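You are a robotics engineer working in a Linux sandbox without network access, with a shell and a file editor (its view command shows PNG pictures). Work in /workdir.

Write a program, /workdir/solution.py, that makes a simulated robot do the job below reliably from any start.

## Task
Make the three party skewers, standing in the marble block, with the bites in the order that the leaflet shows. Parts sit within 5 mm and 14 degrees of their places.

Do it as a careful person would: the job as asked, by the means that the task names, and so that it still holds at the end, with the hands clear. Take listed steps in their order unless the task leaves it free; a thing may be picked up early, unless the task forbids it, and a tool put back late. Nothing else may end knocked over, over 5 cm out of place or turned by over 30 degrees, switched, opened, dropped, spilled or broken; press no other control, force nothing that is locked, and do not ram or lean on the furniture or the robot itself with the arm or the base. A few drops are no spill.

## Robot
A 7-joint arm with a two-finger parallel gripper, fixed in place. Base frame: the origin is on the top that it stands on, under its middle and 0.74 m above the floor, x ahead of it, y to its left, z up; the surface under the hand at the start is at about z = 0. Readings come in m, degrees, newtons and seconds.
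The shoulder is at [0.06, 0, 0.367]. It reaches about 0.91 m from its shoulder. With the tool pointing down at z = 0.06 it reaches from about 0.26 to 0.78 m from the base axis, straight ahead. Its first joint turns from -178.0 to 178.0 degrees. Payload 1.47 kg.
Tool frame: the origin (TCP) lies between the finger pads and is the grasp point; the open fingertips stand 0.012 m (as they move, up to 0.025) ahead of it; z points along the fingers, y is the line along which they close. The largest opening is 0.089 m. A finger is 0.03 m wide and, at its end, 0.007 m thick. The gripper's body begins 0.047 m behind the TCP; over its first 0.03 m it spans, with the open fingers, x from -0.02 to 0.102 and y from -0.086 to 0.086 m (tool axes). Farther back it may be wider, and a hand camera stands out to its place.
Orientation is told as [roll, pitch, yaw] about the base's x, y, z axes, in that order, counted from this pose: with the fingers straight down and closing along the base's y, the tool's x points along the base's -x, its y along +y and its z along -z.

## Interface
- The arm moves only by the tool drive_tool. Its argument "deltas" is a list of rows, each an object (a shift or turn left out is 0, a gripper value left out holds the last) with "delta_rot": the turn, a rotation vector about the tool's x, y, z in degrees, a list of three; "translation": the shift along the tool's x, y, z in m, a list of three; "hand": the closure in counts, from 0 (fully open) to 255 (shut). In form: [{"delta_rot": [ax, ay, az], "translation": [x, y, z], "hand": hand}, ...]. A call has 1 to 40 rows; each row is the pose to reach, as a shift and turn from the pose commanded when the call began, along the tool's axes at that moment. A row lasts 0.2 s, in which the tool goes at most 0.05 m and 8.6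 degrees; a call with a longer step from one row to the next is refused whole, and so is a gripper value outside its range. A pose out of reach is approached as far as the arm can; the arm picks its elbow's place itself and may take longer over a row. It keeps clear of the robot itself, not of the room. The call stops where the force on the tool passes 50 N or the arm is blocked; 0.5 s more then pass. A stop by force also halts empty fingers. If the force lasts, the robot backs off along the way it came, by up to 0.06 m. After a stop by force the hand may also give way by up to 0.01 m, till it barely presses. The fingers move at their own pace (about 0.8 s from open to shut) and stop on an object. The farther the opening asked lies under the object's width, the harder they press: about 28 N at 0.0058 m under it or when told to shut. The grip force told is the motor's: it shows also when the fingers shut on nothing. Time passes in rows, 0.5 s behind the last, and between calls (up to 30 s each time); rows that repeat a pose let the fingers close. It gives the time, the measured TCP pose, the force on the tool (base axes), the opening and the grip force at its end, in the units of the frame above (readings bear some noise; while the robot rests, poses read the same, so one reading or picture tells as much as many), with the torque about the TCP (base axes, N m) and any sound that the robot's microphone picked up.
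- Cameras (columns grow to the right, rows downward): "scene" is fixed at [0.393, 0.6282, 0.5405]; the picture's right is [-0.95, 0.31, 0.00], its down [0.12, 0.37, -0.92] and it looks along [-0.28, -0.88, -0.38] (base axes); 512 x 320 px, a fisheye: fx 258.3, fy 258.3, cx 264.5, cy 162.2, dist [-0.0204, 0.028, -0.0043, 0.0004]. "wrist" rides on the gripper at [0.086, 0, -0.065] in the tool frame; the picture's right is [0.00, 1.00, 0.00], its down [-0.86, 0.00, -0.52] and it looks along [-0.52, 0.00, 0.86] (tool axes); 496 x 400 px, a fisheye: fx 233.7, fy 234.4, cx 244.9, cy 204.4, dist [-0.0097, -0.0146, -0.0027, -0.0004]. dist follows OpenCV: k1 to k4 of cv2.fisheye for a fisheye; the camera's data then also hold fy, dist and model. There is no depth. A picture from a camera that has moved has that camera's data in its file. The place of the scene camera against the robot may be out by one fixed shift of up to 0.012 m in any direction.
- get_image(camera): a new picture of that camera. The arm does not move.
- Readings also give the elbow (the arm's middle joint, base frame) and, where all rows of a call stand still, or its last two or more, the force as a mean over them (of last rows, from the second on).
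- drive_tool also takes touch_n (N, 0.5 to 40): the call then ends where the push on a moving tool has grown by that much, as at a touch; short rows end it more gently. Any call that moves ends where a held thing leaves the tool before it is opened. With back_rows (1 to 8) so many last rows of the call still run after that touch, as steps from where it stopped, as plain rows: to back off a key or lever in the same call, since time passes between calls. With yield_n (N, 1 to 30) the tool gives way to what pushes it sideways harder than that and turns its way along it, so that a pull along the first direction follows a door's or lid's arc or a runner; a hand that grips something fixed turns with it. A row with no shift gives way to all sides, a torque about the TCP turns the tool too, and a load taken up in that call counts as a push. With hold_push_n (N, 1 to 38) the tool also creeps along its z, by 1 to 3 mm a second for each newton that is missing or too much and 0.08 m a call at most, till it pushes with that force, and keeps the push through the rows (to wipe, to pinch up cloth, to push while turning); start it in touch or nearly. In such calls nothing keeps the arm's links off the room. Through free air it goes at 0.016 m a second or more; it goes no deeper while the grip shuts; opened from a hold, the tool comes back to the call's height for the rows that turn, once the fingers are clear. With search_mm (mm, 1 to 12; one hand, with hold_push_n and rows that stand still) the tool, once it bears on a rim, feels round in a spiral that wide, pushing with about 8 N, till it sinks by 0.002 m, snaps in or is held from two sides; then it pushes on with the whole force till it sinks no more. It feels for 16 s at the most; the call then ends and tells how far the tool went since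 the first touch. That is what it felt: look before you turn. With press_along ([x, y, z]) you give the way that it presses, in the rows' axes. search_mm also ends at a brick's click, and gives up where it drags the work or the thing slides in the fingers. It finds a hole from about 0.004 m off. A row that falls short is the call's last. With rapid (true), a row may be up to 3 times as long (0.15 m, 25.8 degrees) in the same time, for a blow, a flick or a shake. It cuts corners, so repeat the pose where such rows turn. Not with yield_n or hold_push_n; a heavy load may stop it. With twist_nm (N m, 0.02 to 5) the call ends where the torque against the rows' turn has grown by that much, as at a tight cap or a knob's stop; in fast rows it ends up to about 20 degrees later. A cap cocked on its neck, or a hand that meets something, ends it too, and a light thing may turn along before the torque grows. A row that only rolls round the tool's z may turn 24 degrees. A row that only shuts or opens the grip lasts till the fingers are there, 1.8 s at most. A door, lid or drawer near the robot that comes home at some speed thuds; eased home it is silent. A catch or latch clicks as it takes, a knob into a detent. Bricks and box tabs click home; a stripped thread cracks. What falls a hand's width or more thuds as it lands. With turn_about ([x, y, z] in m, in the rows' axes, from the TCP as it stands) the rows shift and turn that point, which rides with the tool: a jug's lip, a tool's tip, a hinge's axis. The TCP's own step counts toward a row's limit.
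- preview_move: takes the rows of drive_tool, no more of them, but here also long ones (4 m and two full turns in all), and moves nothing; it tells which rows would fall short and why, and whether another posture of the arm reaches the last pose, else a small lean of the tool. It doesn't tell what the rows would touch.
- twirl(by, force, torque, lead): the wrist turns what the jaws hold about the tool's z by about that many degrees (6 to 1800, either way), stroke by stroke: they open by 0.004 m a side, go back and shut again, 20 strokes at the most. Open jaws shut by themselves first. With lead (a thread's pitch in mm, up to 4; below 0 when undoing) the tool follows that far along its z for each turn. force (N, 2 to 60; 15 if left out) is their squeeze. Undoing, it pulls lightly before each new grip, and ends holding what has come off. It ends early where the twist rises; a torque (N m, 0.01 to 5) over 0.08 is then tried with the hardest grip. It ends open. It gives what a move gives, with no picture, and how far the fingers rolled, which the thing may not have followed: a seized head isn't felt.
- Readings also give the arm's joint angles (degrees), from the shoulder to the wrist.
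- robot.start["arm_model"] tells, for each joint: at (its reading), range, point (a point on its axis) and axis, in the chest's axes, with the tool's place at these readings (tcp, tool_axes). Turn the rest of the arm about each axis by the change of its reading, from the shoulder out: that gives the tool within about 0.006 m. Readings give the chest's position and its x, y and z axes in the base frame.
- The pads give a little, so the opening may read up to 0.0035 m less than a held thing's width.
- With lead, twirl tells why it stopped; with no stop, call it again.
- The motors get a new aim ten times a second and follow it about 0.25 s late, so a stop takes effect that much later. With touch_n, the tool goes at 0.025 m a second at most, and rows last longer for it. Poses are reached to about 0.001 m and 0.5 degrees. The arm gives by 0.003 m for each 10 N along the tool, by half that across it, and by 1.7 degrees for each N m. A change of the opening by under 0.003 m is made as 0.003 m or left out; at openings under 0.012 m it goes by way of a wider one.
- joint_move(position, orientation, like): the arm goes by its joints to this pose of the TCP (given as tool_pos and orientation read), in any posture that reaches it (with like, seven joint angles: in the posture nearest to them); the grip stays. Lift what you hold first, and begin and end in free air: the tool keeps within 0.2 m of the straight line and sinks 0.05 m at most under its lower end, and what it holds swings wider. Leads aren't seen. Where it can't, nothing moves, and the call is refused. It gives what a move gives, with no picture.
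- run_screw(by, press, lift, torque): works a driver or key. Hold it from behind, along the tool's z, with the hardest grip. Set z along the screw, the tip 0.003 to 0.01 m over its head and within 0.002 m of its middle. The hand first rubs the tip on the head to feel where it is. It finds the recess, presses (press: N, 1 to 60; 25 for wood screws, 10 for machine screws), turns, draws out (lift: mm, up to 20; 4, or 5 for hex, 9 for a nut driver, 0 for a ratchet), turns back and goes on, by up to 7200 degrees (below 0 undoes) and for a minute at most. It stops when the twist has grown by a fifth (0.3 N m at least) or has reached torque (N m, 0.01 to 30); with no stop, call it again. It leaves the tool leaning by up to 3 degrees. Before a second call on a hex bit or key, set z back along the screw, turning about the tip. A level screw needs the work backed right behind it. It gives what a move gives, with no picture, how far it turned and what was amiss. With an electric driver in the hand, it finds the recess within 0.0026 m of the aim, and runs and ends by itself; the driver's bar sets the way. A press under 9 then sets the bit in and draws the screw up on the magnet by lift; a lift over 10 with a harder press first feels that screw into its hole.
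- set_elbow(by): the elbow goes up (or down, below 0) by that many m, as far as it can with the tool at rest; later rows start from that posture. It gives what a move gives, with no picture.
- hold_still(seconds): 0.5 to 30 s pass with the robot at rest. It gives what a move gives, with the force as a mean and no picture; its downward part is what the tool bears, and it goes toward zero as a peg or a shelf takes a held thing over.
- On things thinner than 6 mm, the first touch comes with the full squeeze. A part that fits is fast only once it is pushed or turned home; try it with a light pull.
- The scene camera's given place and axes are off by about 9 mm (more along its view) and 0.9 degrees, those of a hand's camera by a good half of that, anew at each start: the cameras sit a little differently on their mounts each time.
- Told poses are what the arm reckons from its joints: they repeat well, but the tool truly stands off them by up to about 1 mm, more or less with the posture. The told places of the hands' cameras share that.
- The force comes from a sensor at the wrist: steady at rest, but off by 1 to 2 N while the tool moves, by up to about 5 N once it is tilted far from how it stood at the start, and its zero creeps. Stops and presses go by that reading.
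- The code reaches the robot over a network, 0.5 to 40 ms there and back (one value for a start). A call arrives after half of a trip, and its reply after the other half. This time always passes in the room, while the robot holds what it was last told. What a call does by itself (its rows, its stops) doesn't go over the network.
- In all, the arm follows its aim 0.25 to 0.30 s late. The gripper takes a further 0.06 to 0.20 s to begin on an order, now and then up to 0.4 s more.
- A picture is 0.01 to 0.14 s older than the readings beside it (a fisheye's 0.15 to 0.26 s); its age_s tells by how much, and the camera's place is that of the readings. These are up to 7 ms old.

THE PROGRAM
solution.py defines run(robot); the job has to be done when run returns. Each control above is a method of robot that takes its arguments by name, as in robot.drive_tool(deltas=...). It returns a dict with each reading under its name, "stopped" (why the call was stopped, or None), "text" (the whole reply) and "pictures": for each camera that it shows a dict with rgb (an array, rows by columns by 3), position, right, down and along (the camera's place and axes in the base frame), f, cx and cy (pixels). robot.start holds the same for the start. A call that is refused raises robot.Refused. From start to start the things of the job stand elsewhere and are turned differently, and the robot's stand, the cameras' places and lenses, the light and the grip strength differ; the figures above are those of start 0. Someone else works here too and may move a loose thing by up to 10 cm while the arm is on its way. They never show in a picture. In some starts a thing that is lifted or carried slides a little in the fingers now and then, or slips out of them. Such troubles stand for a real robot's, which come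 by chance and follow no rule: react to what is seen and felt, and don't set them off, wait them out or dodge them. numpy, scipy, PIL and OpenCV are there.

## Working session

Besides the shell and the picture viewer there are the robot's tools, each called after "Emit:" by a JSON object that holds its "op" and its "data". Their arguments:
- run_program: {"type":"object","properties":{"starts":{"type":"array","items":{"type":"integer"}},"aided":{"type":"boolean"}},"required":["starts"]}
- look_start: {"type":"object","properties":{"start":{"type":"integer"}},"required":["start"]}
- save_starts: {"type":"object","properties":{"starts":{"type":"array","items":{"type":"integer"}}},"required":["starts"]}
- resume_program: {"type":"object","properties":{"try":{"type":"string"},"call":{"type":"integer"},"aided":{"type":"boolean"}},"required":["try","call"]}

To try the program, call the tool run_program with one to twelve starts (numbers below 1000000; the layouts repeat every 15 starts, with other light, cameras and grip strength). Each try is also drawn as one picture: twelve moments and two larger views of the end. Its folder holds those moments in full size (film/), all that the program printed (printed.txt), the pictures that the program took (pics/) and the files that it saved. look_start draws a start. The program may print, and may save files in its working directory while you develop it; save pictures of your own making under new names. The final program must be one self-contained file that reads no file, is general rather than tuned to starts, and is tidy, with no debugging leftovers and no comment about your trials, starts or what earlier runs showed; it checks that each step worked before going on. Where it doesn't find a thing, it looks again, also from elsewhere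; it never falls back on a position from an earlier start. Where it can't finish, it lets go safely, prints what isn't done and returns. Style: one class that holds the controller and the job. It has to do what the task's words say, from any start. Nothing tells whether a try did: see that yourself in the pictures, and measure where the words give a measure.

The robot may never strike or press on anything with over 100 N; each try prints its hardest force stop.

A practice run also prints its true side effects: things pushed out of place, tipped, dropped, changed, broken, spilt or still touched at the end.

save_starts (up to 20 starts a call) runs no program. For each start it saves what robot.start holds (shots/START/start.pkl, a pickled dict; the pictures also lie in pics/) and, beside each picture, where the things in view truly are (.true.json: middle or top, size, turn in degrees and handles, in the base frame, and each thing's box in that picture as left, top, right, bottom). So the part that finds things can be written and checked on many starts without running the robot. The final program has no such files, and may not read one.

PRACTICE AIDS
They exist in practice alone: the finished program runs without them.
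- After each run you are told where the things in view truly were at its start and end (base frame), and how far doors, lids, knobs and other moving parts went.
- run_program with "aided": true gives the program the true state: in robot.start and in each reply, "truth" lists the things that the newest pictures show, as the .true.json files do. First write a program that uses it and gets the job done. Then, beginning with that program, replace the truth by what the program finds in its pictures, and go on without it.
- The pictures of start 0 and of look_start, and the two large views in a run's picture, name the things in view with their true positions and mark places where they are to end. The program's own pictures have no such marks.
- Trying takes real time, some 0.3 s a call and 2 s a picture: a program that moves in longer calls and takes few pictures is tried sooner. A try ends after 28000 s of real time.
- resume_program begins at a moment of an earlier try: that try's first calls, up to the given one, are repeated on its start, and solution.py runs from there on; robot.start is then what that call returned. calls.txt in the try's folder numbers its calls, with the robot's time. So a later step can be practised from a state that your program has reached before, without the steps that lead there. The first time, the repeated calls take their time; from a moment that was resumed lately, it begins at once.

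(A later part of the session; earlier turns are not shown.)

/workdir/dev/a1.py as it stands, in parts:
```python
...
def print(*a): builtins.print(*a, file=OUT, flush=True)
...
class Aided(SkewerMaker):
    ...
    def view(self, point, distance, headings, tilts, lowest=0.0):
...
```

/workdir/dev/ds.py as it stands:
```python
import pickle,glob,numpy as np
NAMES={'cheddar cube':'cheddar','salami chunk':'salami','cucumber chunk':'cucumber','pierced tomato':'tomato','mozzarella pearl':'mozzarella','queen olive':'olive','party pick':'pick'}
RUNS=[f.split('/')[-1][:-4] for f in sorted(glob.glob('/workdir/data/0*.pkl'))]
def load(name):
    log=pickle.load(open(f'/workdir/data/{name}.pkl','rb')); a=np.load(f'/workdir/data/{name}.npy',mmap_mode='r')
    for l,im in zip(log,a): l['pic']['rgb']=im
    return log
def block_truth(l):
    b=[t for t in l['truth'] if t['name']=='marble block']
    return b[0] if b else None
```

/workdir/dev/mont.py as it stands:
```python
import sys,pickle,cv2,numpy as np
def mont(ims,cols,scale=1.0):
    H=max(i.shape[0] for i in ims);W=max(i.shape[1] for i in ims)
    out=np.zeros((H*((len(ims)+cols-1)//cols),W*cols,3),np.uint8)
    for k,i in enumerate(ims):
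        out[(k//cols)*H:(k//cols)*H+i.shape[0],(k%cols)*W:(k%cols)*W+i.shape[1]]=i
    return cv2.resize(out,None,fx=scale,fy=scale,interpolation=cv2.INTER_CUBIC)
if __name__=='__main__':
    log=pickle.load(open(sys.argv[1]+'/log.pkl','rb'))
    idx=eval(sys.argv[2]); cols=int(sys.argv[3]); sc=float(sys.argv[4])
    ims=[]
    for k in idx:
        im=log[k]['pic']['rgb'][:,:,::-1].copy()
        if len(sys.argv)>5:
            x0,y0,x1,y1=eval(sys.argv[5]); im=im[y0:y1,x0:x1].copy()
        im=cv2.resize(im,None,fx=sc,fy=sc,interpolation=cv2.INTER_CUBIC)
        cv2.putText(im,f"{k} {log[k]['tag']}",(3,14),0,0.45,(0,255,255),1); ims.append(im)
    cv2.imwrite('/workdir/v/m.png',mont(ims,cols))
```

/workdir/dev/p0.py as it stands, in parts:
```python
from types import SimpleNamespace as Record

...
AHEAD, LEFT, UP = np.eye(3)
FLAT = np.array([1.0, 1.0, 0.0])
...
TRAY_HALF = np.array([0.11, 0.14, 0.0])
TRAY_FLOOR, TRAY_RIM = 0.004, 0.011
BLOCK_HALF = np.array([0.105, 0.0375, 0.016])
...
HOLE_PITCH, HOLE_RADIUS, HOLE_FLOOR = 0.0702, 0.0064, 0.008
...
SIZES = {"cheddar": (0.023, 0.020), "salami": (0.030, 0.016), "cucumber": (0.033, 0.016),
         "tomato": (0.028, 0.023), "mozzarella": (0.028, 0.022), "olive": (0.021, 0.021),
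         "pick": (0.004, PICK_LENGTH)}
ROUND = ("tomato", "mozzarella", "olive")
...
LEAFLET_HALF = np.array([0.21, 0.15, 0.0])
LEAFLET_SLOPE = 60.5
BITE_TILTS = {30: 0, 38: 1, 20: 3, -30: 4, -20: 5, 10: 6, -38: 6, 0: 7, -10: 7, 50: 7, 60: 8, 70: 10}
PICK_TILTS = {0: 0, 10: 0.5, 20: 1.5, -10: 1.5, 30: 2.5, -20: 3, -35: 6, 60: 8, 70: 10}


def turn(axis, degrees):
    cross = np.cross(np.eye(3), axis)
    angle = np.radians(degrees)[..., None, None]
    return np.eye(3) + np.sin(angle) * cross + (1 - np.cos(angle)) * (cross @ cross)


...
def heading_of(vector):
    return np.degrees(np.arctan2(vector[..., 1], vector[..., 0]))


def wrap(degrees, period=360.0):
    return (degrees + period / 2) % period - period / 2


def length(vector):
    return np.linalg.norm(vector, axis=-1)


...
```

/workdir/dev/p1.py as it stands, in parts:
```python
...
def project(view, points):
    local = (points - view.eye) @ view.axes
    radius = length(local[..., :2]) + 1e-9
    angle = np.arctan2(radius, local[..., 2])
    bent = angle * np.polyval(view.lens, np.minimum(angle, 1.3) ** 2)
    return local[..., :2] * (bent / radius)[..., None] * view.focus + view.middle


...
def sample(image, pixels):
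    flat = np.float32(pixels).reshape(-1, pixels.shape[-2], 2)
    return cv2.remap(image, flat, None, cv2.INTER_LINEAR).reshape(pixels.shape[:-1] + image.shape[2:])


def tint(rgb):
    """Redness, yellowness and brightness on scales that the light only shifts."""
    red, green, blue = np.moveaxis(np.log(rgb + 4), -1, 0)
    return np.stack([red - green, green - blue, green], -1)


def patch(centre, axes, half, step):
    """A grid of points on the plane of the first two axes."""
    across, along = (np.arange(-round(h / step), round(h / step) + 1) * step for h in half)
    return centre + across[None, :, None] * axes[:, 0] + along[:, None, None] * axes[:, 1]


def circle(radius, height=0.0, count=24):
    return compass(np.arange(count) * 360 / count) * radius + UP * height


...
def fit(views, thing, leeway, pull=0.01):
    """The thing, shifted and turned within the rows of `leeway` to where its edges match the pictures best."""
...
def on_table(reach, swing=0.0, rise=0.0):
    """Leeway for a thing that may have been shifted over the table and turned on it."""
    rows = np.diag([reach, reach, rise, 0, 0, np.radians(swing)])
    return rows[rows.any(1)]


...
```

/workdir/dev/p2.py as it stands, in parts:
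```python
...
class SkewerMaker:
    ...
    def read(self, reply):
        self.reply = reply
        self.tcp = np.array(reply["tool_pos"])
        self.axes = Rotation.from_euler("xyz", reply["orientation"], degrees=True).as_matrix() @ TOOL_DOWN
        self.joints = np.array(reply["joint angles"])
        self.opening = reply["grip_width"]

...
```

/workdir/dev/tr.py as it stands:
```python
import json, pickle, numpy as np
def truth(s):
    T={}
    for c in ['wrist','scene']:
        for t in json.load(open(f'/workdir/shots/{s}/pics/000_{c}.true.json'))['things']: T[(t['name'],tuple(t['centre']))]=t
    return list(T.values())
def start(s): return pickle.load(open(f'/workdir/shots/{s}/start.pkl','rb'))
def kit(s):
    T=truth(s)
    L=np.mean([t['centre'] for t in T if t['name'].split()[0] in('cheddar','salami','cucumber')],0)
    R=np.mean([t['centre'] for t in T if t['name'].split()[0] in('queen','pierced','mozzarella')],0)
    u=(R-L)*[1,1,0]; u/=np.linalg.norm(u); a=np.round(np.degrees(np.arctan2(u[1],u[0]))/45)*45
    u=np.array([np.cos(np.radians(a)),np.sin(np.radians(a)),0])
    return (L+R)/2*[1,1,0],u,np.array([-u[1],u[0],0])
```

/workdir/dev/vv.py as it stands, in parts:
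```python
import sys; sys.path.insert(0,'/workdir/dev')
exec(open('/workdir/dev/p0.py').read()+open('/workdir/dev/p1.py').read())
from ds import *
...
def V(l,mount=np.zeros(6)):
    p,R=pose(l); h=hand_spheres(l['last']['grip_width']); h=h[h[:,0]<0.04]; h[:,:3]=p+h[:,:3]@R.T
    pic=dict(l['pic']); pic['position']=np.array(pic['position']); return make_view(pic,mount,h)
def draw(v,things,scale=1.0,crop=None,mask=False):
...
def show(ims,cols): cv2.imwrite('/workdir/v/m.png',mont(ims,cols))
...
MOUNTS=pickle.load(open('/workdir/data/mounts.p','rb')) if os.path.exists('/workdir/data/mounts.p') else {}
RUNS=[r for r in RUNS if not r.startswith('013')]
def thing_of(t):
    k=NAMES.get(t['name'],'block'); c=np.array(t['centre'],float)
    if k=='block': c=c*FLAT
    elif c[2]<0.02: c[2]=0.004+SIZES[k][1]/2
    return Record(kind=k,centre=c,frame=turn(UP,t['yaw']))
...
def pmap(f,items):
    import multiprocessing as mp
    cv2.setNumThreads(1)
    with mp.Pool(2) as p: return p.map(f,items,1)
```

View /workdir/v/m.png

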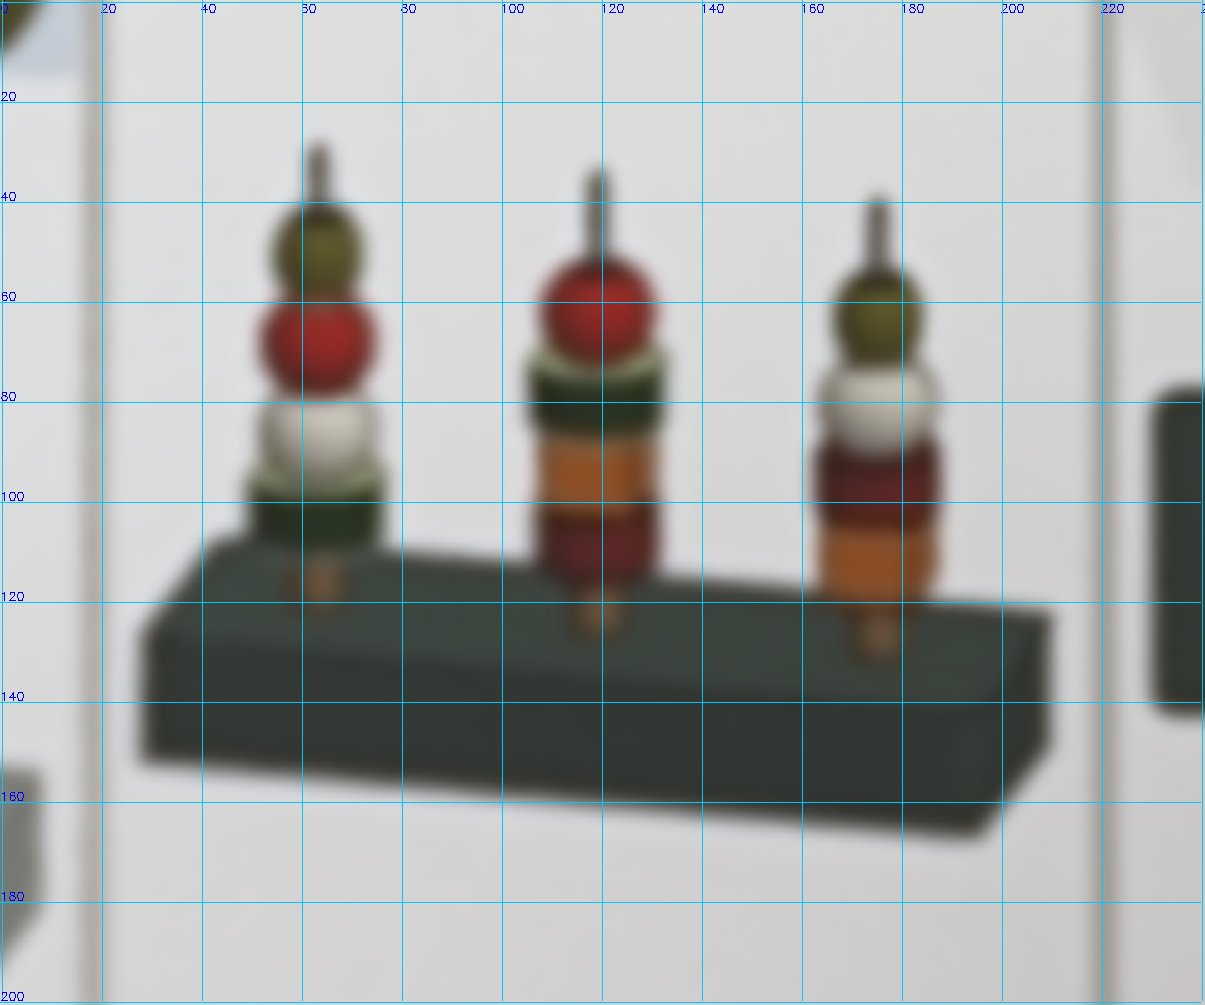

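```bash
cd /workdir/dev; python - <<'EOF'
import numpy as np
np.set_printoptions(precision=2,suppress=True,linewidth=200)
A=np.load('/workdir/data/leafA.npy')
P={'cucumber':[(63,103),(119,81)],'mozzarella':[(63,88),(175,82)],'tomato':[(63,69),(119,63)],'olive':[(63,50),(175,63)],'salami':[(119,109),(175,98)],'cheddar':[(119,95),(175,113)],'block':[(119,148)]}
for k,pp in P.items():
    c=np.array([a[y-3:y+4,x-4:x+5].mean((0,1)) for a in A for x,y in pp]); print(k,c.mean(0),c.std(0),c.min(0),c.max(0))
EOF
cat >> p1.py <<'EOF'


def read_recipe(view, leaflet):
    """How badly each order of four bites fits each skewer in the leaflet's drawing of the finished block."""
    step, face = 0.0005, leaflet.frame @ turn(AHEAD, LEAFLET_SLOPE)
    pixels = project(view, patch(leaflet.centre + face @ (LEAFLET_HALF * LEFT), face, LEAFLET_HALF[:2], step))
    free, ink = sample(view.free, pixels), sample(view.rgb, pixels)
    ink /= cv2.blur(cv2.morphologyEx(cv2.blur(ink, (9, 9)), cv2.MORPH_CLOSE, np.ones((101, 101))), (41, 41)) + 1
    right, up, _ = np.moveaxis(patch(np.zeros(3), np.eye(3), (0.05, 0.05), step), -1, 0)
    up = up + DRAWN_SLANT * right
    drawn = (np.abs(right) < 0.044) & (np.abs(up) < 0.011)
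    around = (np.abs(right) < 0.05) & (np.abs(up) < 0.016) & ~drawn
    stacks = (np.abs(wrap(right, DRAWN_SCALE * HOLE_PITCH)) < 0.004) & (np.abs(right) < 0.04) & (np.abs(up - 0.027) < 0.015)
    dark, vivid = np.clip(1 - ink.max(2), 0, 0.7), np.ptp(ink, axis=2)
    means = [cv2.filter2D(image * free, -1, np.float32(region / region.sum()), borderType=cv2.BORDER_CONSTANT)
             for image, region in ((dark, drawn), (dark, around), (vivid, stacks), (1, stacks | drawn))]
    score = (means[0] - means[1] + means[2]) * (means[3] > 0.99)
    row, column = np.unravel_index(score.argmax(), score.shape)
    heights = np.array([[SIZES[kind][1] for kind in order] for order in ORDERS])
    printed = np.array([[PRINTED[kind] for kind in order] for order in ORDERS])
    middles = 0.0115 + DRAWN_SCALE * (heights.cumsum(1) - heights / 2)
    ink, costs = cv2.blur(ink, (9, 5)), []
    for offset in np.array([-1, 0, 1]) * DRAWN_SCALE * HOLE_PITCH:
        rows = row + (middles - DRAWN_SLANT * offset) / step + np.arange(-3, 4)[:, None, None]
        seen = sample(ink, np.stack([np.full_like(rows, column + offset / step), rows], -1))
        costs.append(length(np.sqrt(seen.clip(0)) - np.sqrt(printed)).sum(2).min(0))
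    return np.array(costs), score.max(), (column, row, means[2][row, column])
EOF
python - <<'EOF'
s=open('/workdir/dev/p0.py').read()
s=s.replace('from types import','from itertools import product\nfrom types import')
s=s.replace('LEAFLET_SLOPE = 60.5\n','''LEAFLET_SLOPE = 60.5
DRAWN_SCALE, DRAWN_SLANT = 0.4, 0.1
PRINTED = {"cheddar": (0.62, 0.35, 0.17), "salami": (0.39, 0.17, 0.17), "cucumber": (0.19, 0.22, 0.16),
           "tomato": (0.63, 0.18, 0.17), "mozzarella": (0.85, 0.83, 0.78), "olive": (0.39, 0.36, 0.17)}
ORDERS = list(product(PRINTED, repeat=4))
''')
open('/workdir/dev/p0.py','w').write(s)
EOF
cat > t_leaf2.py <<'EOF'
from vv import *
L=pickle.load(open('/workdir/data/leaflets.p','rb'))
RECIPE=[['cucumber','mozzarella','tomato','olive'],['salami','cheddar','cucumber','tomato'],['cheddar','salami','mozzarella','olive']]
def job(r):
    log=load(r); l=[l for l in log if l['tag']=='leaflet'][0]; v=V(l,MOUNTS[r]); t=time.time()
    c,s,x=read_recipe(v,L[r]); o=np.sort(c,1)
    return r,[list(ORDERS[k]) for k in c.argmin(1)]==RECIPE,round(s,2),np.array(x),o[:,0],o[:,1]-o[:,0],round(time.time()-t,1)
for o in pmap(job,RUNS): print(*o)
EOF
python t_leaf2.py
```

```text
cucumber [0.2  0.24 0.17] [0.01 0.01 0.01] [0.17 0.21 0.15] [0.23 0.26 0.18]
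mozzarella [0.76 0.74 0.69] [0.02 0.02 0.02] [0.72 0.69 0.64] [0.81 0.8  0.76]
tomato [0.61 0.19 0.17] [0.02 0.01 0.01] [0.57 0.16 0.14] [0.66 0.2  0.19]
olive [0.38 0.36 0.19] [0.01 0.01 0.01] [0.35 0.33 0.16] [0.42 0.38 0.21]
salami [0.38 0.18 0.17] [0.02 0.01 0.01] [0.35 0.14 0.14] [0.42 0.19 0.19]
cheddar [0.63 0.36 0.18] [0.02 0.01 0.01] [0.57 0.32 0.15] [0.68 0.38 0.2 ]
block [0.23 0.25 0.24] [0.01 0.01 0.01] [0.22 0.24 0.22] [0.25 0.29 0.28]
011_start10 True 0.69 [520.   101.     0.22] [0.11 0.14 0.08] [0.12 0.02 0.12] 0.2
012_start19 True 0.69 [521.   101.     0.21] [0.17 0.11 0.1 ] [0.02 0.04 0.13] 0.2
012_start2 True 0.69 [521.   102.     0.21] [0.17 0.12 0.12] [0.03 0.01 0.13] 0.2
012_start31 True 0.68 [520.   102.     0.21] [0.11 0.09 0.1 ] [0.13 0.04 0.13] 0.2
012_start33 True 0.74 [522.   101.     0.26] [0.12 0.12 0.11] [0.07 0.07 0.12] 0.2
012_start6 True 0.68 [518.   101.     0.22] [0.14 0.14 0.14] [0.06 0.03 0.1 ] 0.2
012_start8 False 0.69 [524.   100.     0.21] [0.11 0.11 0.15] [0.11 0.02 0.1 ] 0.2
017_start105 True 0.68 [521.   101.     0.21] [0.11 0.06 0.1 ] [0.09 0.04 0.11] 0.2
017_start106 True 0.69 [523.   100.     0.22] [0.13 0.13 0.1 ] [0.07 0.05 0.11] 0.2
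017_start107 True 0.69 [519.   101.     0.21] [0.13 0.15 0.14] [0.1  0.05 0.11] 0.2
017_start108 True 0.7 [522.   101.     0.22] [0.1  0.12 0.1 ] [0.13 0.   0.13] 0.2
017_start109 True 0.7 [521.   101.     0.22] [0.16 0.16 0.13] [0.09 0.06 0.11] 0.2
017_start110 True 0.68 [520.   102.     0.21] [0.15 0.08 0.08] [0.08 0.02 0.14] 0.2
017_start111 True 0.71 [522.   100.     0.23] [0.1  0.07 0.07] [0.07 0.03 0.13] 0.2
017_start112 True 0.7 [521.   101.     0.22] [0.13 0.08 0.08] [0.05 0.06 0.14] 0.2
017_start114 True 0.69 [521.   102.     0.21] [0.14 0.14 0.12] [0.1  0.04 0.13] 0.2
017_start116 True 0.68 [522.   101.     0.21] [0.2  0.14 0.11] [0.03 0.05 0.12] 0.2
017_start118 True 0.71 [523.   101.     0.23] [0.14 0.09 0.08] [0.01 0.01 0.14] 0.2
017_start119 True 0.69 [522.   101.     0.21] [0.18 0.13 0.11] [0.07 0.05 0.13] 0.2
```

```bash
cd /workdir/dev; python - <<'EOF'
s=open('p1.py').read()
a=s.index('    heights = np.array([[SIZES[kind][1] for kind in order]'); 
s=s[:a]+'''    levels = np.arange(0.001, 0.04, step)
    tops = DRAWN_SCALE * np.cumsum([[SIZES[kind][1] for kind in order] for order in ORDERS], 1)
    colours = np.array([[PRINTED[kind] for kind in order] + [(0.75, 0.75, 0.75)] for order in ORDERS])
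    expected = np.take_along_axis(colours, (levels[:, None] > tops[:, None]).sum(2)[..., None], 1)
    expected = np.sqrt(cv2.GaussianBlur(expected, (9, 1), 0))
    ink, costs = cv2.blur(ink, (11, 1)), []
    for offset in np.array([-1, 0, 1]) * DRAWN_SCALE * HOLE_PITCH:
        rows = row + (0.0115 + levels - DRAWN_SLANT * offset) / step + np.arange(-3, 4)[:, None]
        seen = np.sqrt(sample(ink, np.stack([np.full_like(rows, column + offset / step), rows], -1)))
        costs.append(((seen[:, None] - expected) ** 2).sum((2, 3)).min(0))
    return np.array(costs), score.max(), (column, row, means[2][row, column])
'''
open('p1.py','w').write(s)
s=open('p0.py').read()
a=s.index('PRINTED = '); b=s.index('ORDERS =')
s=s[:a]+'''PRINTED = {"cheddar": (0.63, 0.36, 0.18), "salami": (0.38, 0.18, 0.17), "cucumber": (0.22, 0.26, 0.18),
           "tomato": (0.6, 0.19, 0.17), "mozzarella": (0.74, 0.72, 0.67), "olive": (0.37, 0.35, 0.19)}
'''+s[b:]
open('p0.py','w').write(s)
EOF
sed -i 's/,round(time.time()-t,1)/,[ORDERS[k] for k in c.argsort(1)[:,1]] if r==RUNS[0] else ""/' t_leaf2.py; python t_leaf2.py
```

```text
011_start10 False 0.69 [520.   101.     0.22] [0.57 0.55 0.44] [0.26 0.19 0.17] [('olive', 'mozzarella', 'tomato', 'olive'), ('salami', 'cheddar', 'cucumber', 'tomato'), ('tomato', 'salami', 'mozzarella', 'olive')]
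012_start19 False 0.69 [521.   101.     0.21] [0.55 0.48 0.43] [0.13 0.06 0.18] 
012_start2 False 0.69 [521.   102.     0.21] [0.6  0.6  0.55] [0.19 0.15 0.19] 
012_start31 False 0.68 [520.   102.     0.21] [0.59 0.56 0.6 ] [0.3  0.07 0.17] 
012_start33 False 0.74 [522.   101.     0.26] [0.82 0.62 0.73] [0.2  0.25 0.24] 
012_start6 False 0.68 [518.   101.     0.22] [1.03 0.7  0.72] [0.21 0.19 0.2 ] 
012_start8 False 0.69 [524.   100.     0.21] [1.34 1.26 1.17] [0.29 0.03 0.11] 
017_start105 True 0.68 [521.   101.     0.21] [0.74 0.76 0.8 ] [0.27 0.01 0.04] 
017_start106 False 0.69 [523.   100.     0.22] [0.93 0.65 0.84] [0.27 0.08 0.17] 
017_start107 False 0.69 [519.   101.     0.21] [0.67 0.63 0.62] [0.25 0.11 0.18] 
017_start108 True 0.7 [522.   101.     0.22] [0.67 0.56 0.57] [0.26 0.   0.24] 
017_start109 False 0.7 [521.   101.     0.22] [0.63 0.51 0.5 ] [0.13 0.14 0.22] 
017_start110 True 0.68 [520.   102.     0.21] [0.41 0.51 0.43] [0.28 0.02 0.12] 
017_start111 False 0.71 [522.   100.     0.23] [1.03 0.83 0.86] [0.26 0.1  0.06] 
017_start112 False 0.7 [521.   101.     0.22] [0.77 0.66 0.72] [0.25 0.11 0.18] 
017_start114 False 0.69 [521.   102.     0.21] [0.85 0.78 0.64] [0.17 0.28 0.19] 
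017_start116 False 0.68 [522.   101.     0.21] [0.44 0.45 0.34] [0.11 0.04 0.19] 
017_start118 True 0.71 [523.   101.     0.23] [1.01 0.69 0.67] [0.26 0.07 0.11] 
017_start119 False 0.69 [522.   101.     0.21] [0.4  0.44 0.34] [0.21 0.02 0.19] 
```

```bash
cd /workdir/dev; sed -i 's/\[ORDERS\[k\] for k in c.argsort(1)\[:,1\]\] if r==RUNS\[0\] else ""/[[x[:3] for x in ORDERS[k]] for k in c.argsort(1)[1,:3]] if r in RUNS[:3] else ""/' t_leaf2.py; python t_leaf2.py | head -3; python - <<'EOF'
import numpy as np
np.set_printoptions(precision=2,suppress=True,linewidth=200)
m=np.load('/workdir/data/leafA.npy').mean(0)
for h in range(0,84,2):
    print(h, *[m[y0-h,x-5:x+6].mean(0) for x,y0 in((63,110),(119,116),(175,121))])
EOF
```

```text
011_start10 False 0.69 [520.   101.     0.22] [0.57 0.55 0.44] [0.26 0.19 0.17] [['sal', 'che', 'oli', 'tom'], ['sal', 'che', 'cuc', 'tom'], ['cuc', 'che', 'oli', 'tom']]
012_start19 False 0.69 [521.   101.     0.21] [0.55 0.48 0.43] [0.13 0.06 0.18] [['sal', 'che', 'oli', 'tom'], ['sal', 'che', 'cuc', 'tom'], ['cuc', 'che', 'oli', 'tom']]
012_start2 False 0.69 [521.   102.     0.21] [0.6  0.6  0.55] [0.19 0.15 0.19] [['sal', 'che', 'oli', 'tom'], ['sal', 'che', 'cuc', 'tom'], ['cuc', 'che', 'oli', 'tom']]
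0 [0.3  0.31 0.25] [0.31 0.21 0.17] [0.4  0.27 0.17]
2 [0.22 0.25 0.19] [0.33 0.18 0.16] [0.5  0.31 0.19]
4 [0.19 0.23 0.17] [0.37 0.18 0.17] [0.58 0.35 0.19]
6 [0.19 0.23 0.16] [0.39 0.18 0.18] [0.61 0.35 0.18]
8 [0.2  0.24 0.16] [0.39 0.18 0.17] [0.62 0.34 0.17]
10 [0.26 0.3  0.21] [0.36 0.17 0.15] [0.62 0.35 0.17]
12 [0.39 0.42 0.32] [0.37 0.18 0.13] [0.6  0.35 0.19]
14 [0.48 0.49 0.4 ] [0.46 0.26 0.17] [0.54 0.31 0.19]
16 [0.54 0.53 0.46] [0.58 0.35 0.21] [0.43 0.22 0.14]
18 [0.62 0.61 0.55] [0.62 0.36 0.19] [0.38 0.18 0.13]
20 [0.7  0.68 0.63] [0.63 0.36 0.18] [0.38 0.17 0.16]
22 [0.76 0.74 0.69] [0.63 0.36 0.18] [0.39 0.18 0.17]
24 [0.82 0.8  0.75] [0.62 0.37 0.19] [0.38 0.18 0.17]
26 [0.87 0.85 0.8 ] [0.59 0.39 0.24] [0.34 0.17 0.16]
28 [0.86 0.83 0.8 ] [0.47 0.36 0.24] [0.32 0.18 0.16]
30 [0.71 0.64 0.61] [0.31 0.27 0.18] [0.37 0.28 0.25]
32 [0.5  0.37 0.33] [0.22 0.23 0.16] [0.49 0.44 0.41]
34 [0.43 0.2  0.18] [0.19 0.23 0.17] [0.6  0.57 0.53]
36 [0.47 0.18 0.16] [0.19 0.23 0.16] [0.67 0.65 0.6 ]
38 [0.54 0.18 0.17] [0.22 0.25 0.17] [0.73 0.71 0.66]
40 [0.59 0.19 0.17] [0.33 0.34 0.25] [0.79 0.76 0.71]
42 [0.63 0.19 0.18] [0.44 0.41 0.32] [0.83 0.81 0.76]
44 [0.65 0.2  0.18] [0.43 0.31 0.23] [0.84 0.83 0.78]
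46 [0.63 0.22 0.19] [0.43 0.21 0.16] [0.74 0.73 0.68]
48 [0.58 0.26 0.22] [0.48 0.18 0.16] [0.52 0.5  0.42]
50 [0.49 0.3  0.23] [0.54 0.18 0.17] [0.36 0.33 0.23]
52 [0.4  0.31 0.21] [0.59 0.18 0.17] [0.33 0.3  0.18]
54 [0.35 0.31 0.19] [0.63 0.19 0.17] [0.34 0.31 0.17]
56 [0.35 0.33 0.18] [0.65 0.19 0.18] [0.36 0.33 0.17]
58 [0.37 0.35 0.18] [0.62 0.2  0.18] [0.38 0.35 0.18]
60 [0.39 0.37 0.19] [0.52 0.19 0.17] [0.39 0.37 0.19]
62 [0.4  0.38 0.21] [0.43 0.22 0.19] [0.38 0.35 0.2 ]
64 [0.38 0.35 0.21] [0.5  0.4  0.38] [0.33 0.31 0.19]
66 [0.35 0.32 0.22] [0.67 0.64 0.64] [0.4  0.38 0.31]
68 [0.44 0.42 0.37] [0.76 0.75 0.75] [0.59 0.58 0.56]
70 [0.64 0.63 0.62] [0.76 0.76 0.76] [0.72 0.72 0.72]
72 [0.76 0.76 0.76] [0.76 0.75 0.74] [0.75 0.75 0.74]
74 [0.78 0.77 0.77] [0.76 0.75 0.75] [0.76 0.75 0.74]
76 [0.77 0.77 0.76] [0.76 0.76 0.75] [0.76 0.75 0.74]
78 [0.78 0.78 0.77] [0.77 0.76 0.75] [0.76 0.75 0.74]
80 [0.84 0.83 0.83] [0.8  0.79 0.78] [0.8  0.79 0.78]
82 [0.93 0.93 0.93] [0.88 0.88 0.87] [0.89 0.89 0.89]
```

```bash
cd /workdir/dev; python - <<'EOF'
s=open('p1.py').read()
a=s.index('    levels = np.arange(0.001, 0.04, step)'); 
s=s[:a]+'''    heights = DRAWN_SCALE * np.array([[SIZES[kind][1] for kind in order] for order in ORDERS]) + 0.0004
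    levels = (heights.cumsum(1)[..., None] - heights[..., None] * [0.35, 0.5, 0.65]).reshape(len(ORDERS), -1)
    printed = np.repeat([[PRINTED[kind] for kind in order] for order in ORDERS], 3, 1)
    ink, costs = cv2.blur(ink, (11, 1)), []
    for offset in np.array([-1, 0, 1]) * DRAWN_SCALE * HOLE_PITCH:
        rows = row + (0.0112 + levels - DRAWN_SLANT * offset) / step + np.arange(-2, 3)[:, None, None]
        seen = sample(ink, np.stack([np.full_like(rows, column + offset / step), rows], -1))
        costs.append(length(np.sqrt(seen) - np.sqrt(printed)).mean(2).min(0))
    return np.array(costs), score.max(), (column, row, means[2][row, column])


def best_recipe(costs):
    """The three orders that fit best and use every kind of bite twice, and by how much they beat the next."""
    fits = []
    for picks in product(*costs.argsort(1)[:, :25]):
        orders = [ORDERS[k] for k in picks]
        if sorted(sum(orders, ())) == sorted(2 * list(PRINTED)):
            fits.append((costs[range(3), picks].sum(), orders))
    fits = sorted(fits) + [(costs.min(1).sum() + 0.1, None)] * 2
    return fits[0][1], fits[1][0] - fits[0][0]
'''
open('p1.py','w').write(s)
EOF
cat > t_leaf2.py <<'EOF'
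from vv import *
np.set_printoptions(precision=3)
L=pickle.load(open('/workdir/data/leaflets.p','rb'))
RECIPE=[['cucumber','mozzarella','tomato','olive'],['salami','cheddar','cucumber','tomato'],['cheddar','salami','mozzarella','olive']]
def job(r):
    log=load(r); l=[l for l in log if l['tag']=='leaflet'][0]; v=V(l,MOUNTS[r]); t=time.time()
    c,s,x=read_recipe(v,L[r]); o=np.sort(c,1); R,m=best_recipe(c)
    return r,[list(ORDERS[k]) for k in c.argmin(1)]==RECIPE,[list(k) for k in R]==RECIPE,round(m,3),o[:,0],o[:,1]-o[:,0]
for o in pmap(job,RUNS): print(*o)
EOF
python t_leaf2.py
```

```text
011_start10 True True 0.051 [0.041 0.032 0.03 ] [0.026 0.016 0.026]
012_start19 True True 0.056 [0.036 0.023 0.028] [0.025 0.023 0.03 ]
012_start2 True True 0.054 [0.039 0.031 0.034] [0.028 0.022 0.028]
012_start31 True True 0.056 [0.039 0.022 0.03 ] [0.026 0.02  0.026]
012_start33 True True 0.057 [0.047 0.038 0.047] [0.026 0.026 0.024]
012_start6 True True 0.055 [0.038 0.031 0.038] [0.028 0.016 0.027]
012_start8 True True 0.042 [0.053 0.049 0.041] [0.022 0.011 0.014]
017_start105 True True 0.054 [0.042 0.032 0.041] [0.03  0.022 0.024]
017_start106 True True 0.054 [0.04  0.028 0.035] [0.028 0.021 0.024]
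017_start107 True True 0.06 [0.04  0.037 0.038] [0.025 0.021 0.028]
017_start108 True True 0.051 [0.044 0.031 0.034] [0.03  0.019 0.03 ]
017_start109 True True 0.066 [0.041 0.032 0.035] [0.026 0.022 0.031]
017_start110 True True 0.053 [0.036 0.026 0.032] [0.029 0.02  0.029]
017_start111 True True 0.056 [0.049 0.029 0.037] [0.025 0.023 0.024]
017_start112 True True 0.05 [0.037 0.029 0.034] [0.03  0.021 0.023]
017_start114 True True 0.06 [0.038 0.032 0.039] [0.028 0.019 0.025]
017_start116 True True 0.061 [0.04  0.026 0.035] [0.026 0.023 0.034]
017_start118 True True 0.053 [0.048 0.035 0.034] [0.031 0.021 0.026]
017_start119 True True 0.06 [0.035 0.025 0.031] [0.027 0.025 0.035]
```

```bash
cd /workdir/dev; cat >> p1.py <<'EOF'


def find_trays(view, block):
    """The trays near the block, oblongs bluer than the table round it, and their colour, which serves as white."""
    step, trays = 0.006, []
    grid = patch(block.centre * FLAT + UP * TRAY_RIM, np.eye(3), (0.55, 0.55), step)
    pixels = project(view, grid)
    free, colour = sample(view.free, pixels), tint(sample(view.rgb, pixels))
    beside = (np.abs((grid - block.centre) @ block.frame) < BLOCK_HALF + [0.03, 0.08, 1]).all(2)
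    colour -= np.median(colour[beside & (free > 0.5)], 0)
    blue = free * (np.clip(2.2 - length(colour[..., :2] - TRAY_TINT) / 0.1, 0, 1) * (colour[..., 2] > -0.5) - 0.4)
    offsets, scores = patch(np.zeros(3), np.eye(3), (0.21, 0.21), step), []
    for heading in range(0, 180, 6):
        beyond = (np.abs(offsets @ turn(UP, heading)) - TRAY_HALF)[..., :2].max(2)
        inside, ring = beyond < 0, (beyond > 0) & (beyond < 0.025)
        scores.append(cv2.filter2D(blue, -1, np.float32(inside / inside.sum() - ring / ring.sum()), borderType=cv2.BORDER_CONSTANT))
    scores = np.array(scores)
    for _ in range(2):
        heading, row, column = np.unravel_index(scores.argmax(), scores.shape)
        tray = Record(kind="tray", centre=grid[row, column] * FLAT, frame=turn(UP, 6 * heading))
        tray = fit([view], fit([view], tray, on_table(0.02, 5)), on_table(0.006, 2))
        inner = project(view, patch(tray.centre, tray.frame, TRAY_HALF[:2] * 0.9, 0.01))
        tray.colour = np.median(tint(sample(view.rgb, inner))[sample(view.free, inner) > 0.5], 0)
        tray.score = scores.max()
        trays.append(tray)
        scores[:, length(grid - tray.centre) < 0.25] = -1
    return trays
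EOF
sed -i 's/^TRAY_FLOOR, TRAY_RIM = 0.004, 0.011/TRAY_FLOOR, TRAY_RIM = 0.004, 0.011\nTRAY_TINT = np.array([-0.23, -0.31])/' p0.py
cat > t_tray.py <<'EOF'
from vv import *
from tr import kit
def job(r):
    log=load(r); s=int(r.split('start')[1]); v=V(log[0],MOUNTS[r]); b=thing_of(block_truth(log[0])); t=time.time()
    T=find_trays(v,b); o,u,w=kit(s%15); T.sort(key=lambda t:t.centre@u)
    txt=r[4:]+' '+' | '.join('sc %.2f sup %.2f u %.3f v %.3f h %.0f %s'%(t.score,t.support,(t.centre-o)@u,(t.centre-o)@w,wrap(heading_of(t.frame[:,0])-heading_of(u),180),t.colour) for t in T)+' %.1fs'%(time.time()-t)
    return txt,draw(v,T,0.9),T
O=pmap(job,RUNS)
for o in O: print(o[0])
pickle.dump({r:o[2] for r,o in zip(RUNS,O)},open('/workdir/data/trays.p','wb'))
show([o[1] for o in O[:12]],4)
EOF
python t_tray.py
```

```text
start10 sc 0.65 sup 0.68 u -0.259 v 0.010 h -1 [-0.    0.05  4.97] | sc 0.73 sup 0.70 u 0.264 v 0.021 h -0 [0.   0.07 4.82] 0.1s
start19 sc 0.59 sup 0.72 u -0.260 v 0.017 h 5 [-0.01  0.06  5.02] | sc 0.83 sup 0.74 u 0.254 v 0.011 h 5 [0.   0.08 4.91] 0.1s
start2 sc 0.61 sup 0.74 u -0.257 v 0.021 h 0 [-0.01  0.01  5.03] | sc 0.69 sup 0.72 u 0.251 v 0.007 h 4 [-0.01  0.02  4.86] 0.1s
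start31 sc 0.64 sup 0.75 u -0.276 v 0.011 h 5 [-0.07 -0.03  4.85] | sc 0.76 sup 0.75 u 0.276 v 0.017 h -3 [-0.06 -0.01  4.68] 0.1s
start33 sc 0.68 sup 0.77 u -0.257 v 0.004 h -10 [0.24 0.19 5.03] | sc 0.75 sup 0.76 u 0.264 v 0.024 h 0 [0.26 0.21 4.87] 0.1s
start6 sc 0.57 sup 0.77 u -0.252 v 0.023 h 1 [-0.02  0.07  5.18] | sc 0.85 sup 0.80 u 0.247 v 0.005 h -4 [-0.02  0.09  5.1 ] 0.2s
start8 sc 0.68 sup 0.81 u -0.279 v 0.004 h 7 [-0.03  0.01  5.06] | sc 0.69 sup 0.77 u 0.273 v 0.022 h 5 [-0.03  0.02  4.84] 0.1s
start105 sc 0.69 sup 0.79 u -0.268 v 0.010 h 2 [-0.04 -0.01  5.01] | sc 0.73 sup 0.74 u 0.267 v 0.017 h 1 [-0.04  0.    4.84] 0.2s
start106 sc 0.65 sup 0.79 u -0.278 v 0.016 h 4 [-0.04  0.05  5.02] | sc 0.76 sup 0.78 u 0.278 v 0.020 h -4 [-0.03  0.07  4.82] 0.1s
start107 sc 0.62 sup 0.75 u -0.255 v 0.022 h -1 [-0.01  0.01  5.05] | sc 0.71 sup 0.74 u 0.256 v 0.007 h 4 [-0.01  0.02  4.89] 0.2s
start108 sc 0.64 sup 0.80 u -0.257 v 0.002 h -10 [0.04 0.05 4.97] | sc 0.80 sup 0.78 u 0.260 v 0.023 h 1 [0.06 0.08 4.8 ] 0.1s
start109 sc 0.54 sup 0.73 u -0.260 v 0.020 h 4 [0.04 0.05 5.17] | sc 0.89 sup 0.76 u 0.255 v 0.010 h 4 [0.04 0.07 5.06] 0.1s
start110 sc 0.59 sup 0.71 u -0.259 v 0.013 h 3 [-0.01  0.03  5.01] | sc 0.88 sup 0.72 u 0.256 v 0.019 h 3 [-0.01  0.04  4.9 ] 0.2s
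start111 sc 0.65 sup 0.78 u -0.253 v 0.016 h 2 [0.1  0.11 4.96] | sc 0.73 sup 0.76 u 0.246 v 0.010 h -3 [0.1  0.12 4.8 ] 0.2s
start112 sc 0.57 sup 0.76 u -0.262 v 0.011 h 2 [0.02 0.03 4.88] | sc 0.83 sup 0.76 u 0.259 v 0.018 h 0 [0.03 0.05 4.81] 0.2s
start114 sc 0.65 sup 0.74 u -0.254 v 0.013 h 1 [-0.01  0.02  5.23] | sc 0.63 sup 0.74 u 0.247 v 0.015 h -2 [-0.02  0.03  5.  ] 0.2s
start116 sc 0.58 sup 0.72 u -0.265 v 0.004 h 5 [0.04 0.04 5.03] | sc 0.84 sup 0.72 u 0.261 v 0.025 h 0 [0.05 0.05 4.91] 0.1s
start118 sc 0.66 sup 0.79 u -0.266 v 0.010 h 2 [0.03 0.08 4.94] | sc 0.65 sup 0.72 u 0.263 v 0.017 h 9 [0.03 0.09 4.74] 0.1s
start119 sc 0.61 sup 0.70 u -0.266 v 0.014 h -3 [0.02 0.04 5.04] | sc 0.88 sup 0.70 u 0.263 v 0.014 h -7 [0.02 0.05 4.9 ] 0.2s
```

View /workdir/v/m.png

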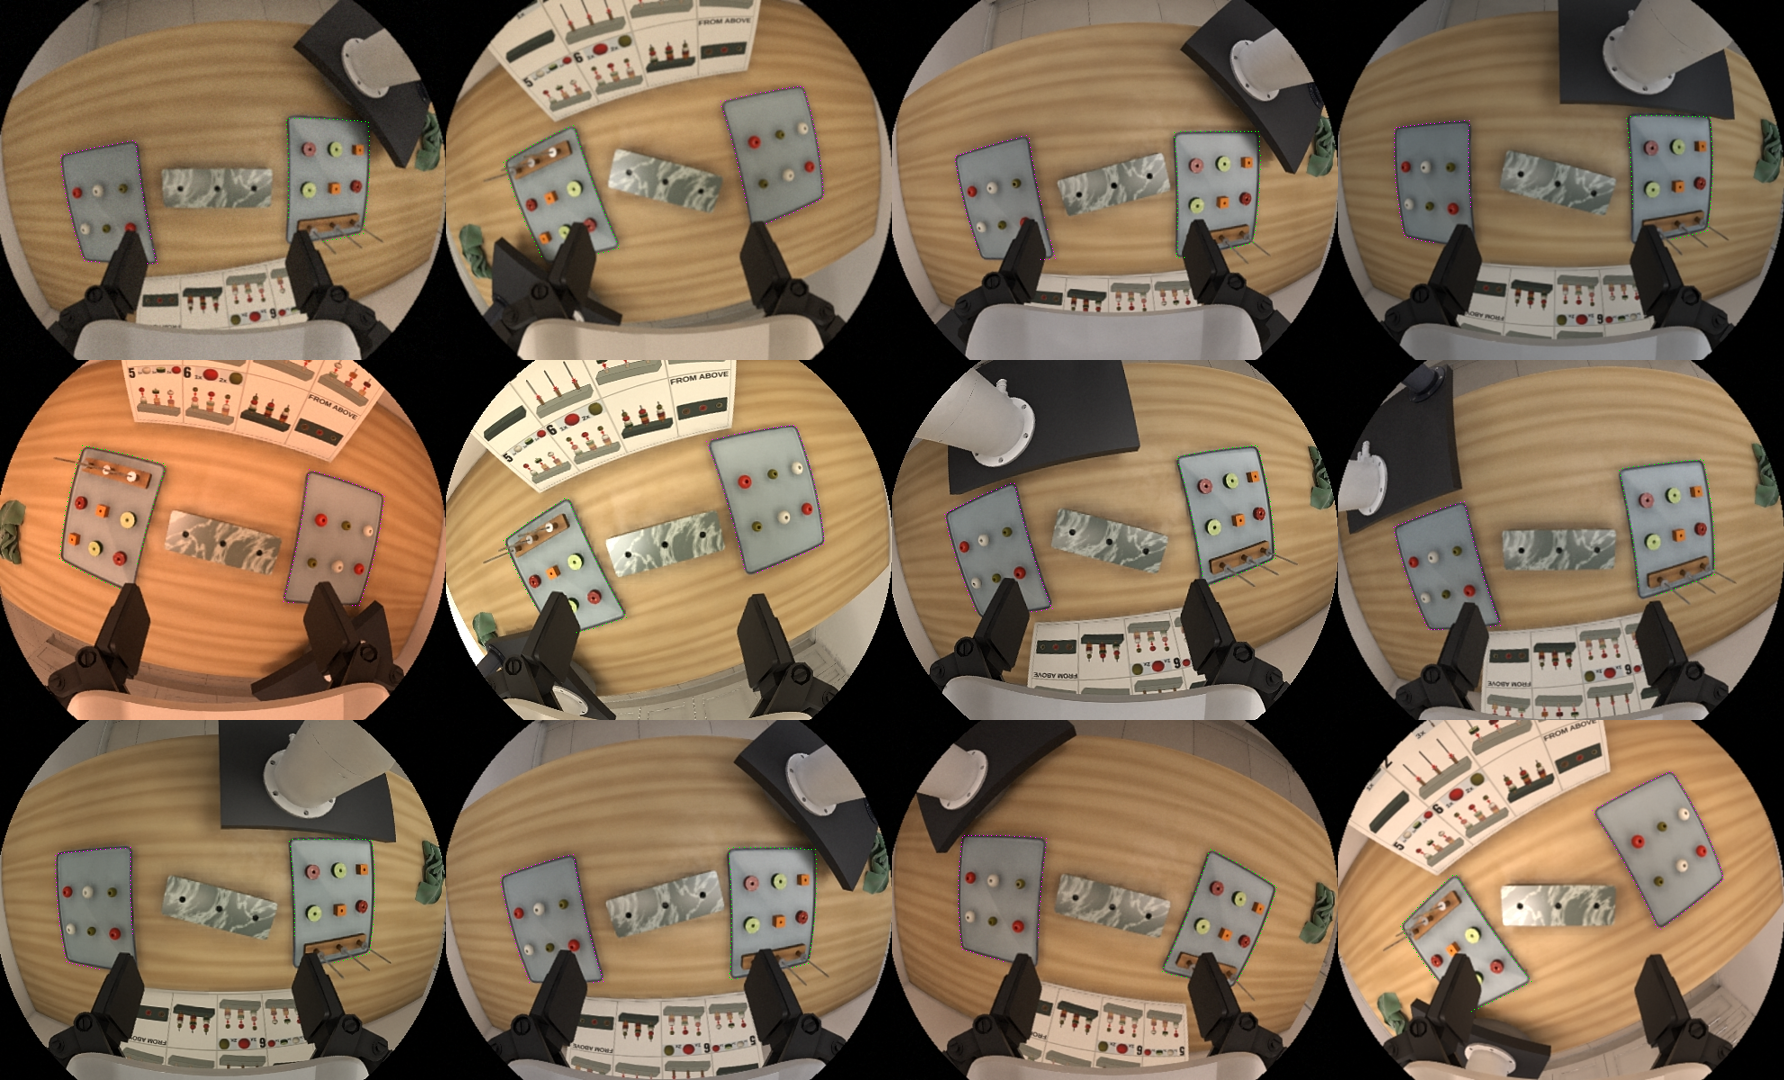

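```bash
cd /workdir/dev; cat > t_col.py <<'EOF'
from vv import *
TR=pickle.load(open('/workdir/data/trays.p','rb'))
def skin(view,thing):
    half=np.array(SIZES[thing.kind])/2
    points=np.vstack([circle(half[0]*part,half[1]*(np.sqrt(1-part**2) if thing.kind in ROUND else 1)) for part in(0.5,0.62,0.74)])
    return thing.centre+points@thing.frame.T
def job(r):
    log=load(r); white=np.mean([t.colour for t in TR[r]],0); out=[]
    for i,l in enumerate(log):
        if l['tag'] not in('over','tray','pre') or (l['tag']=='over' and i>0): continue
        v=V(l,MOUNTS[r])
        for t in l['truth']:
            if t['name'] not in NAMES or NAMES[t['name']]=='pick' or t['centre'][2]>0.03: continue
            th=thing_of(t); d=v.eye-th.centre
            if length(d)>0.42 or d[2]<0.7*length(d): continue
            px=project(v,skin(v,th)); ring=project(v,th.centre*FLAT+circle(0.03))
            if sample(v.free,px).min()<0.5 or sample(v.free,ring).mean()<0.7: continue
            c=tint(sample(v.rgb,px)); bg=np.median(tint(sample(v.rgb,ring))[sample(v.free,ring)>.5],0)
            c=c-[white[0],white[1],bg[2]]
            out.append((r,i,l['tag'],th.kind,length(d),np.percentile(c,[15,50,85],axis=0),bg-white,th))
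    return out
if __name__=='__main__':
    O=sum(pmap(job,RUNS),[]); pickle.dump(O,open('/workdir/data/col.p','wb'))
    import matplotlib; 
EOF
python t_col.py 2>&1 | tail -1; cat > t_col2.py <<'EOF'
from vv import *
O=pickle.load(open('/workdir/data/col.p','rb'))
C=dict(cheddar=(0,140,255),salami=(140,0,140),cucumber=(0,200,0),tomato=(0,0,255),mozzarella=(255,120,0),olive=(0,100,100))
def plot(fx,fy,xr,yr,name):
    im=np.full((520,600,3),255,np.uint8)
    for x in np.arange(-2,2,0.2):
        p=int((x-xr[0])/(xr[1]-xr[0])*600); cv2.line(im,(p,0),(p,520),(220,220,220)); cv2.putText(im,'%.1f'%x,(p,515),0,0.35,(0,0,0))
        p=int(520-(x-yr[0])/(yr[1]-yr[0])*520); cv2.line(im,(0,p),(600,p),(220,220,220)); cv2.putText(im,'%.1f'%x,(0,p),0,0.35,(0,0,0))
    for o in O:
        cv2.circle(im,(int((fx(o[5])-xr[0])/(xr[1]-xr[0])*600),int(520-(fy(o[5])-yr[0])/(yr[1]-yr[0])*520)),2 if o[2]=='pre' else 3,C[o[3]],1 if o[2]=='pre' else -1)
    cv2.putText(im,name,(40,14),0,0.5,(0,0,0)); return im
show([plot(lambda c:c[1,0],lambda c:c[1,1],(-.2,1.5),(-.2,1.3),'med RG GB'),plot(lambda c:c[1,0],lambda c:c[1,2],(-.2,1.5),(-1.8,.7),'med RG bright'),
      plot(lambda c:c[2,0],lambda c:c[1,0]+c[1,2],(0,1.6),(-1,.7),'p85 RG vs med R'),plot(lambda c:c[1,0],lambda c:c[2,2]+c[2,0]-c[0,2]-c[0,0],(-.2,1.5),(-.2,1.6),'RG vs spread'),
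      plot(lambda c:c[1,1],lambda c:c[1,2],(-.2,1.3),(-1.8,.7),'GB bright')],3)
print(len(O))
EOF
python t_col2.py
```

```text
ModuleNotFoundError: No module named 'matplotlib'
948
```

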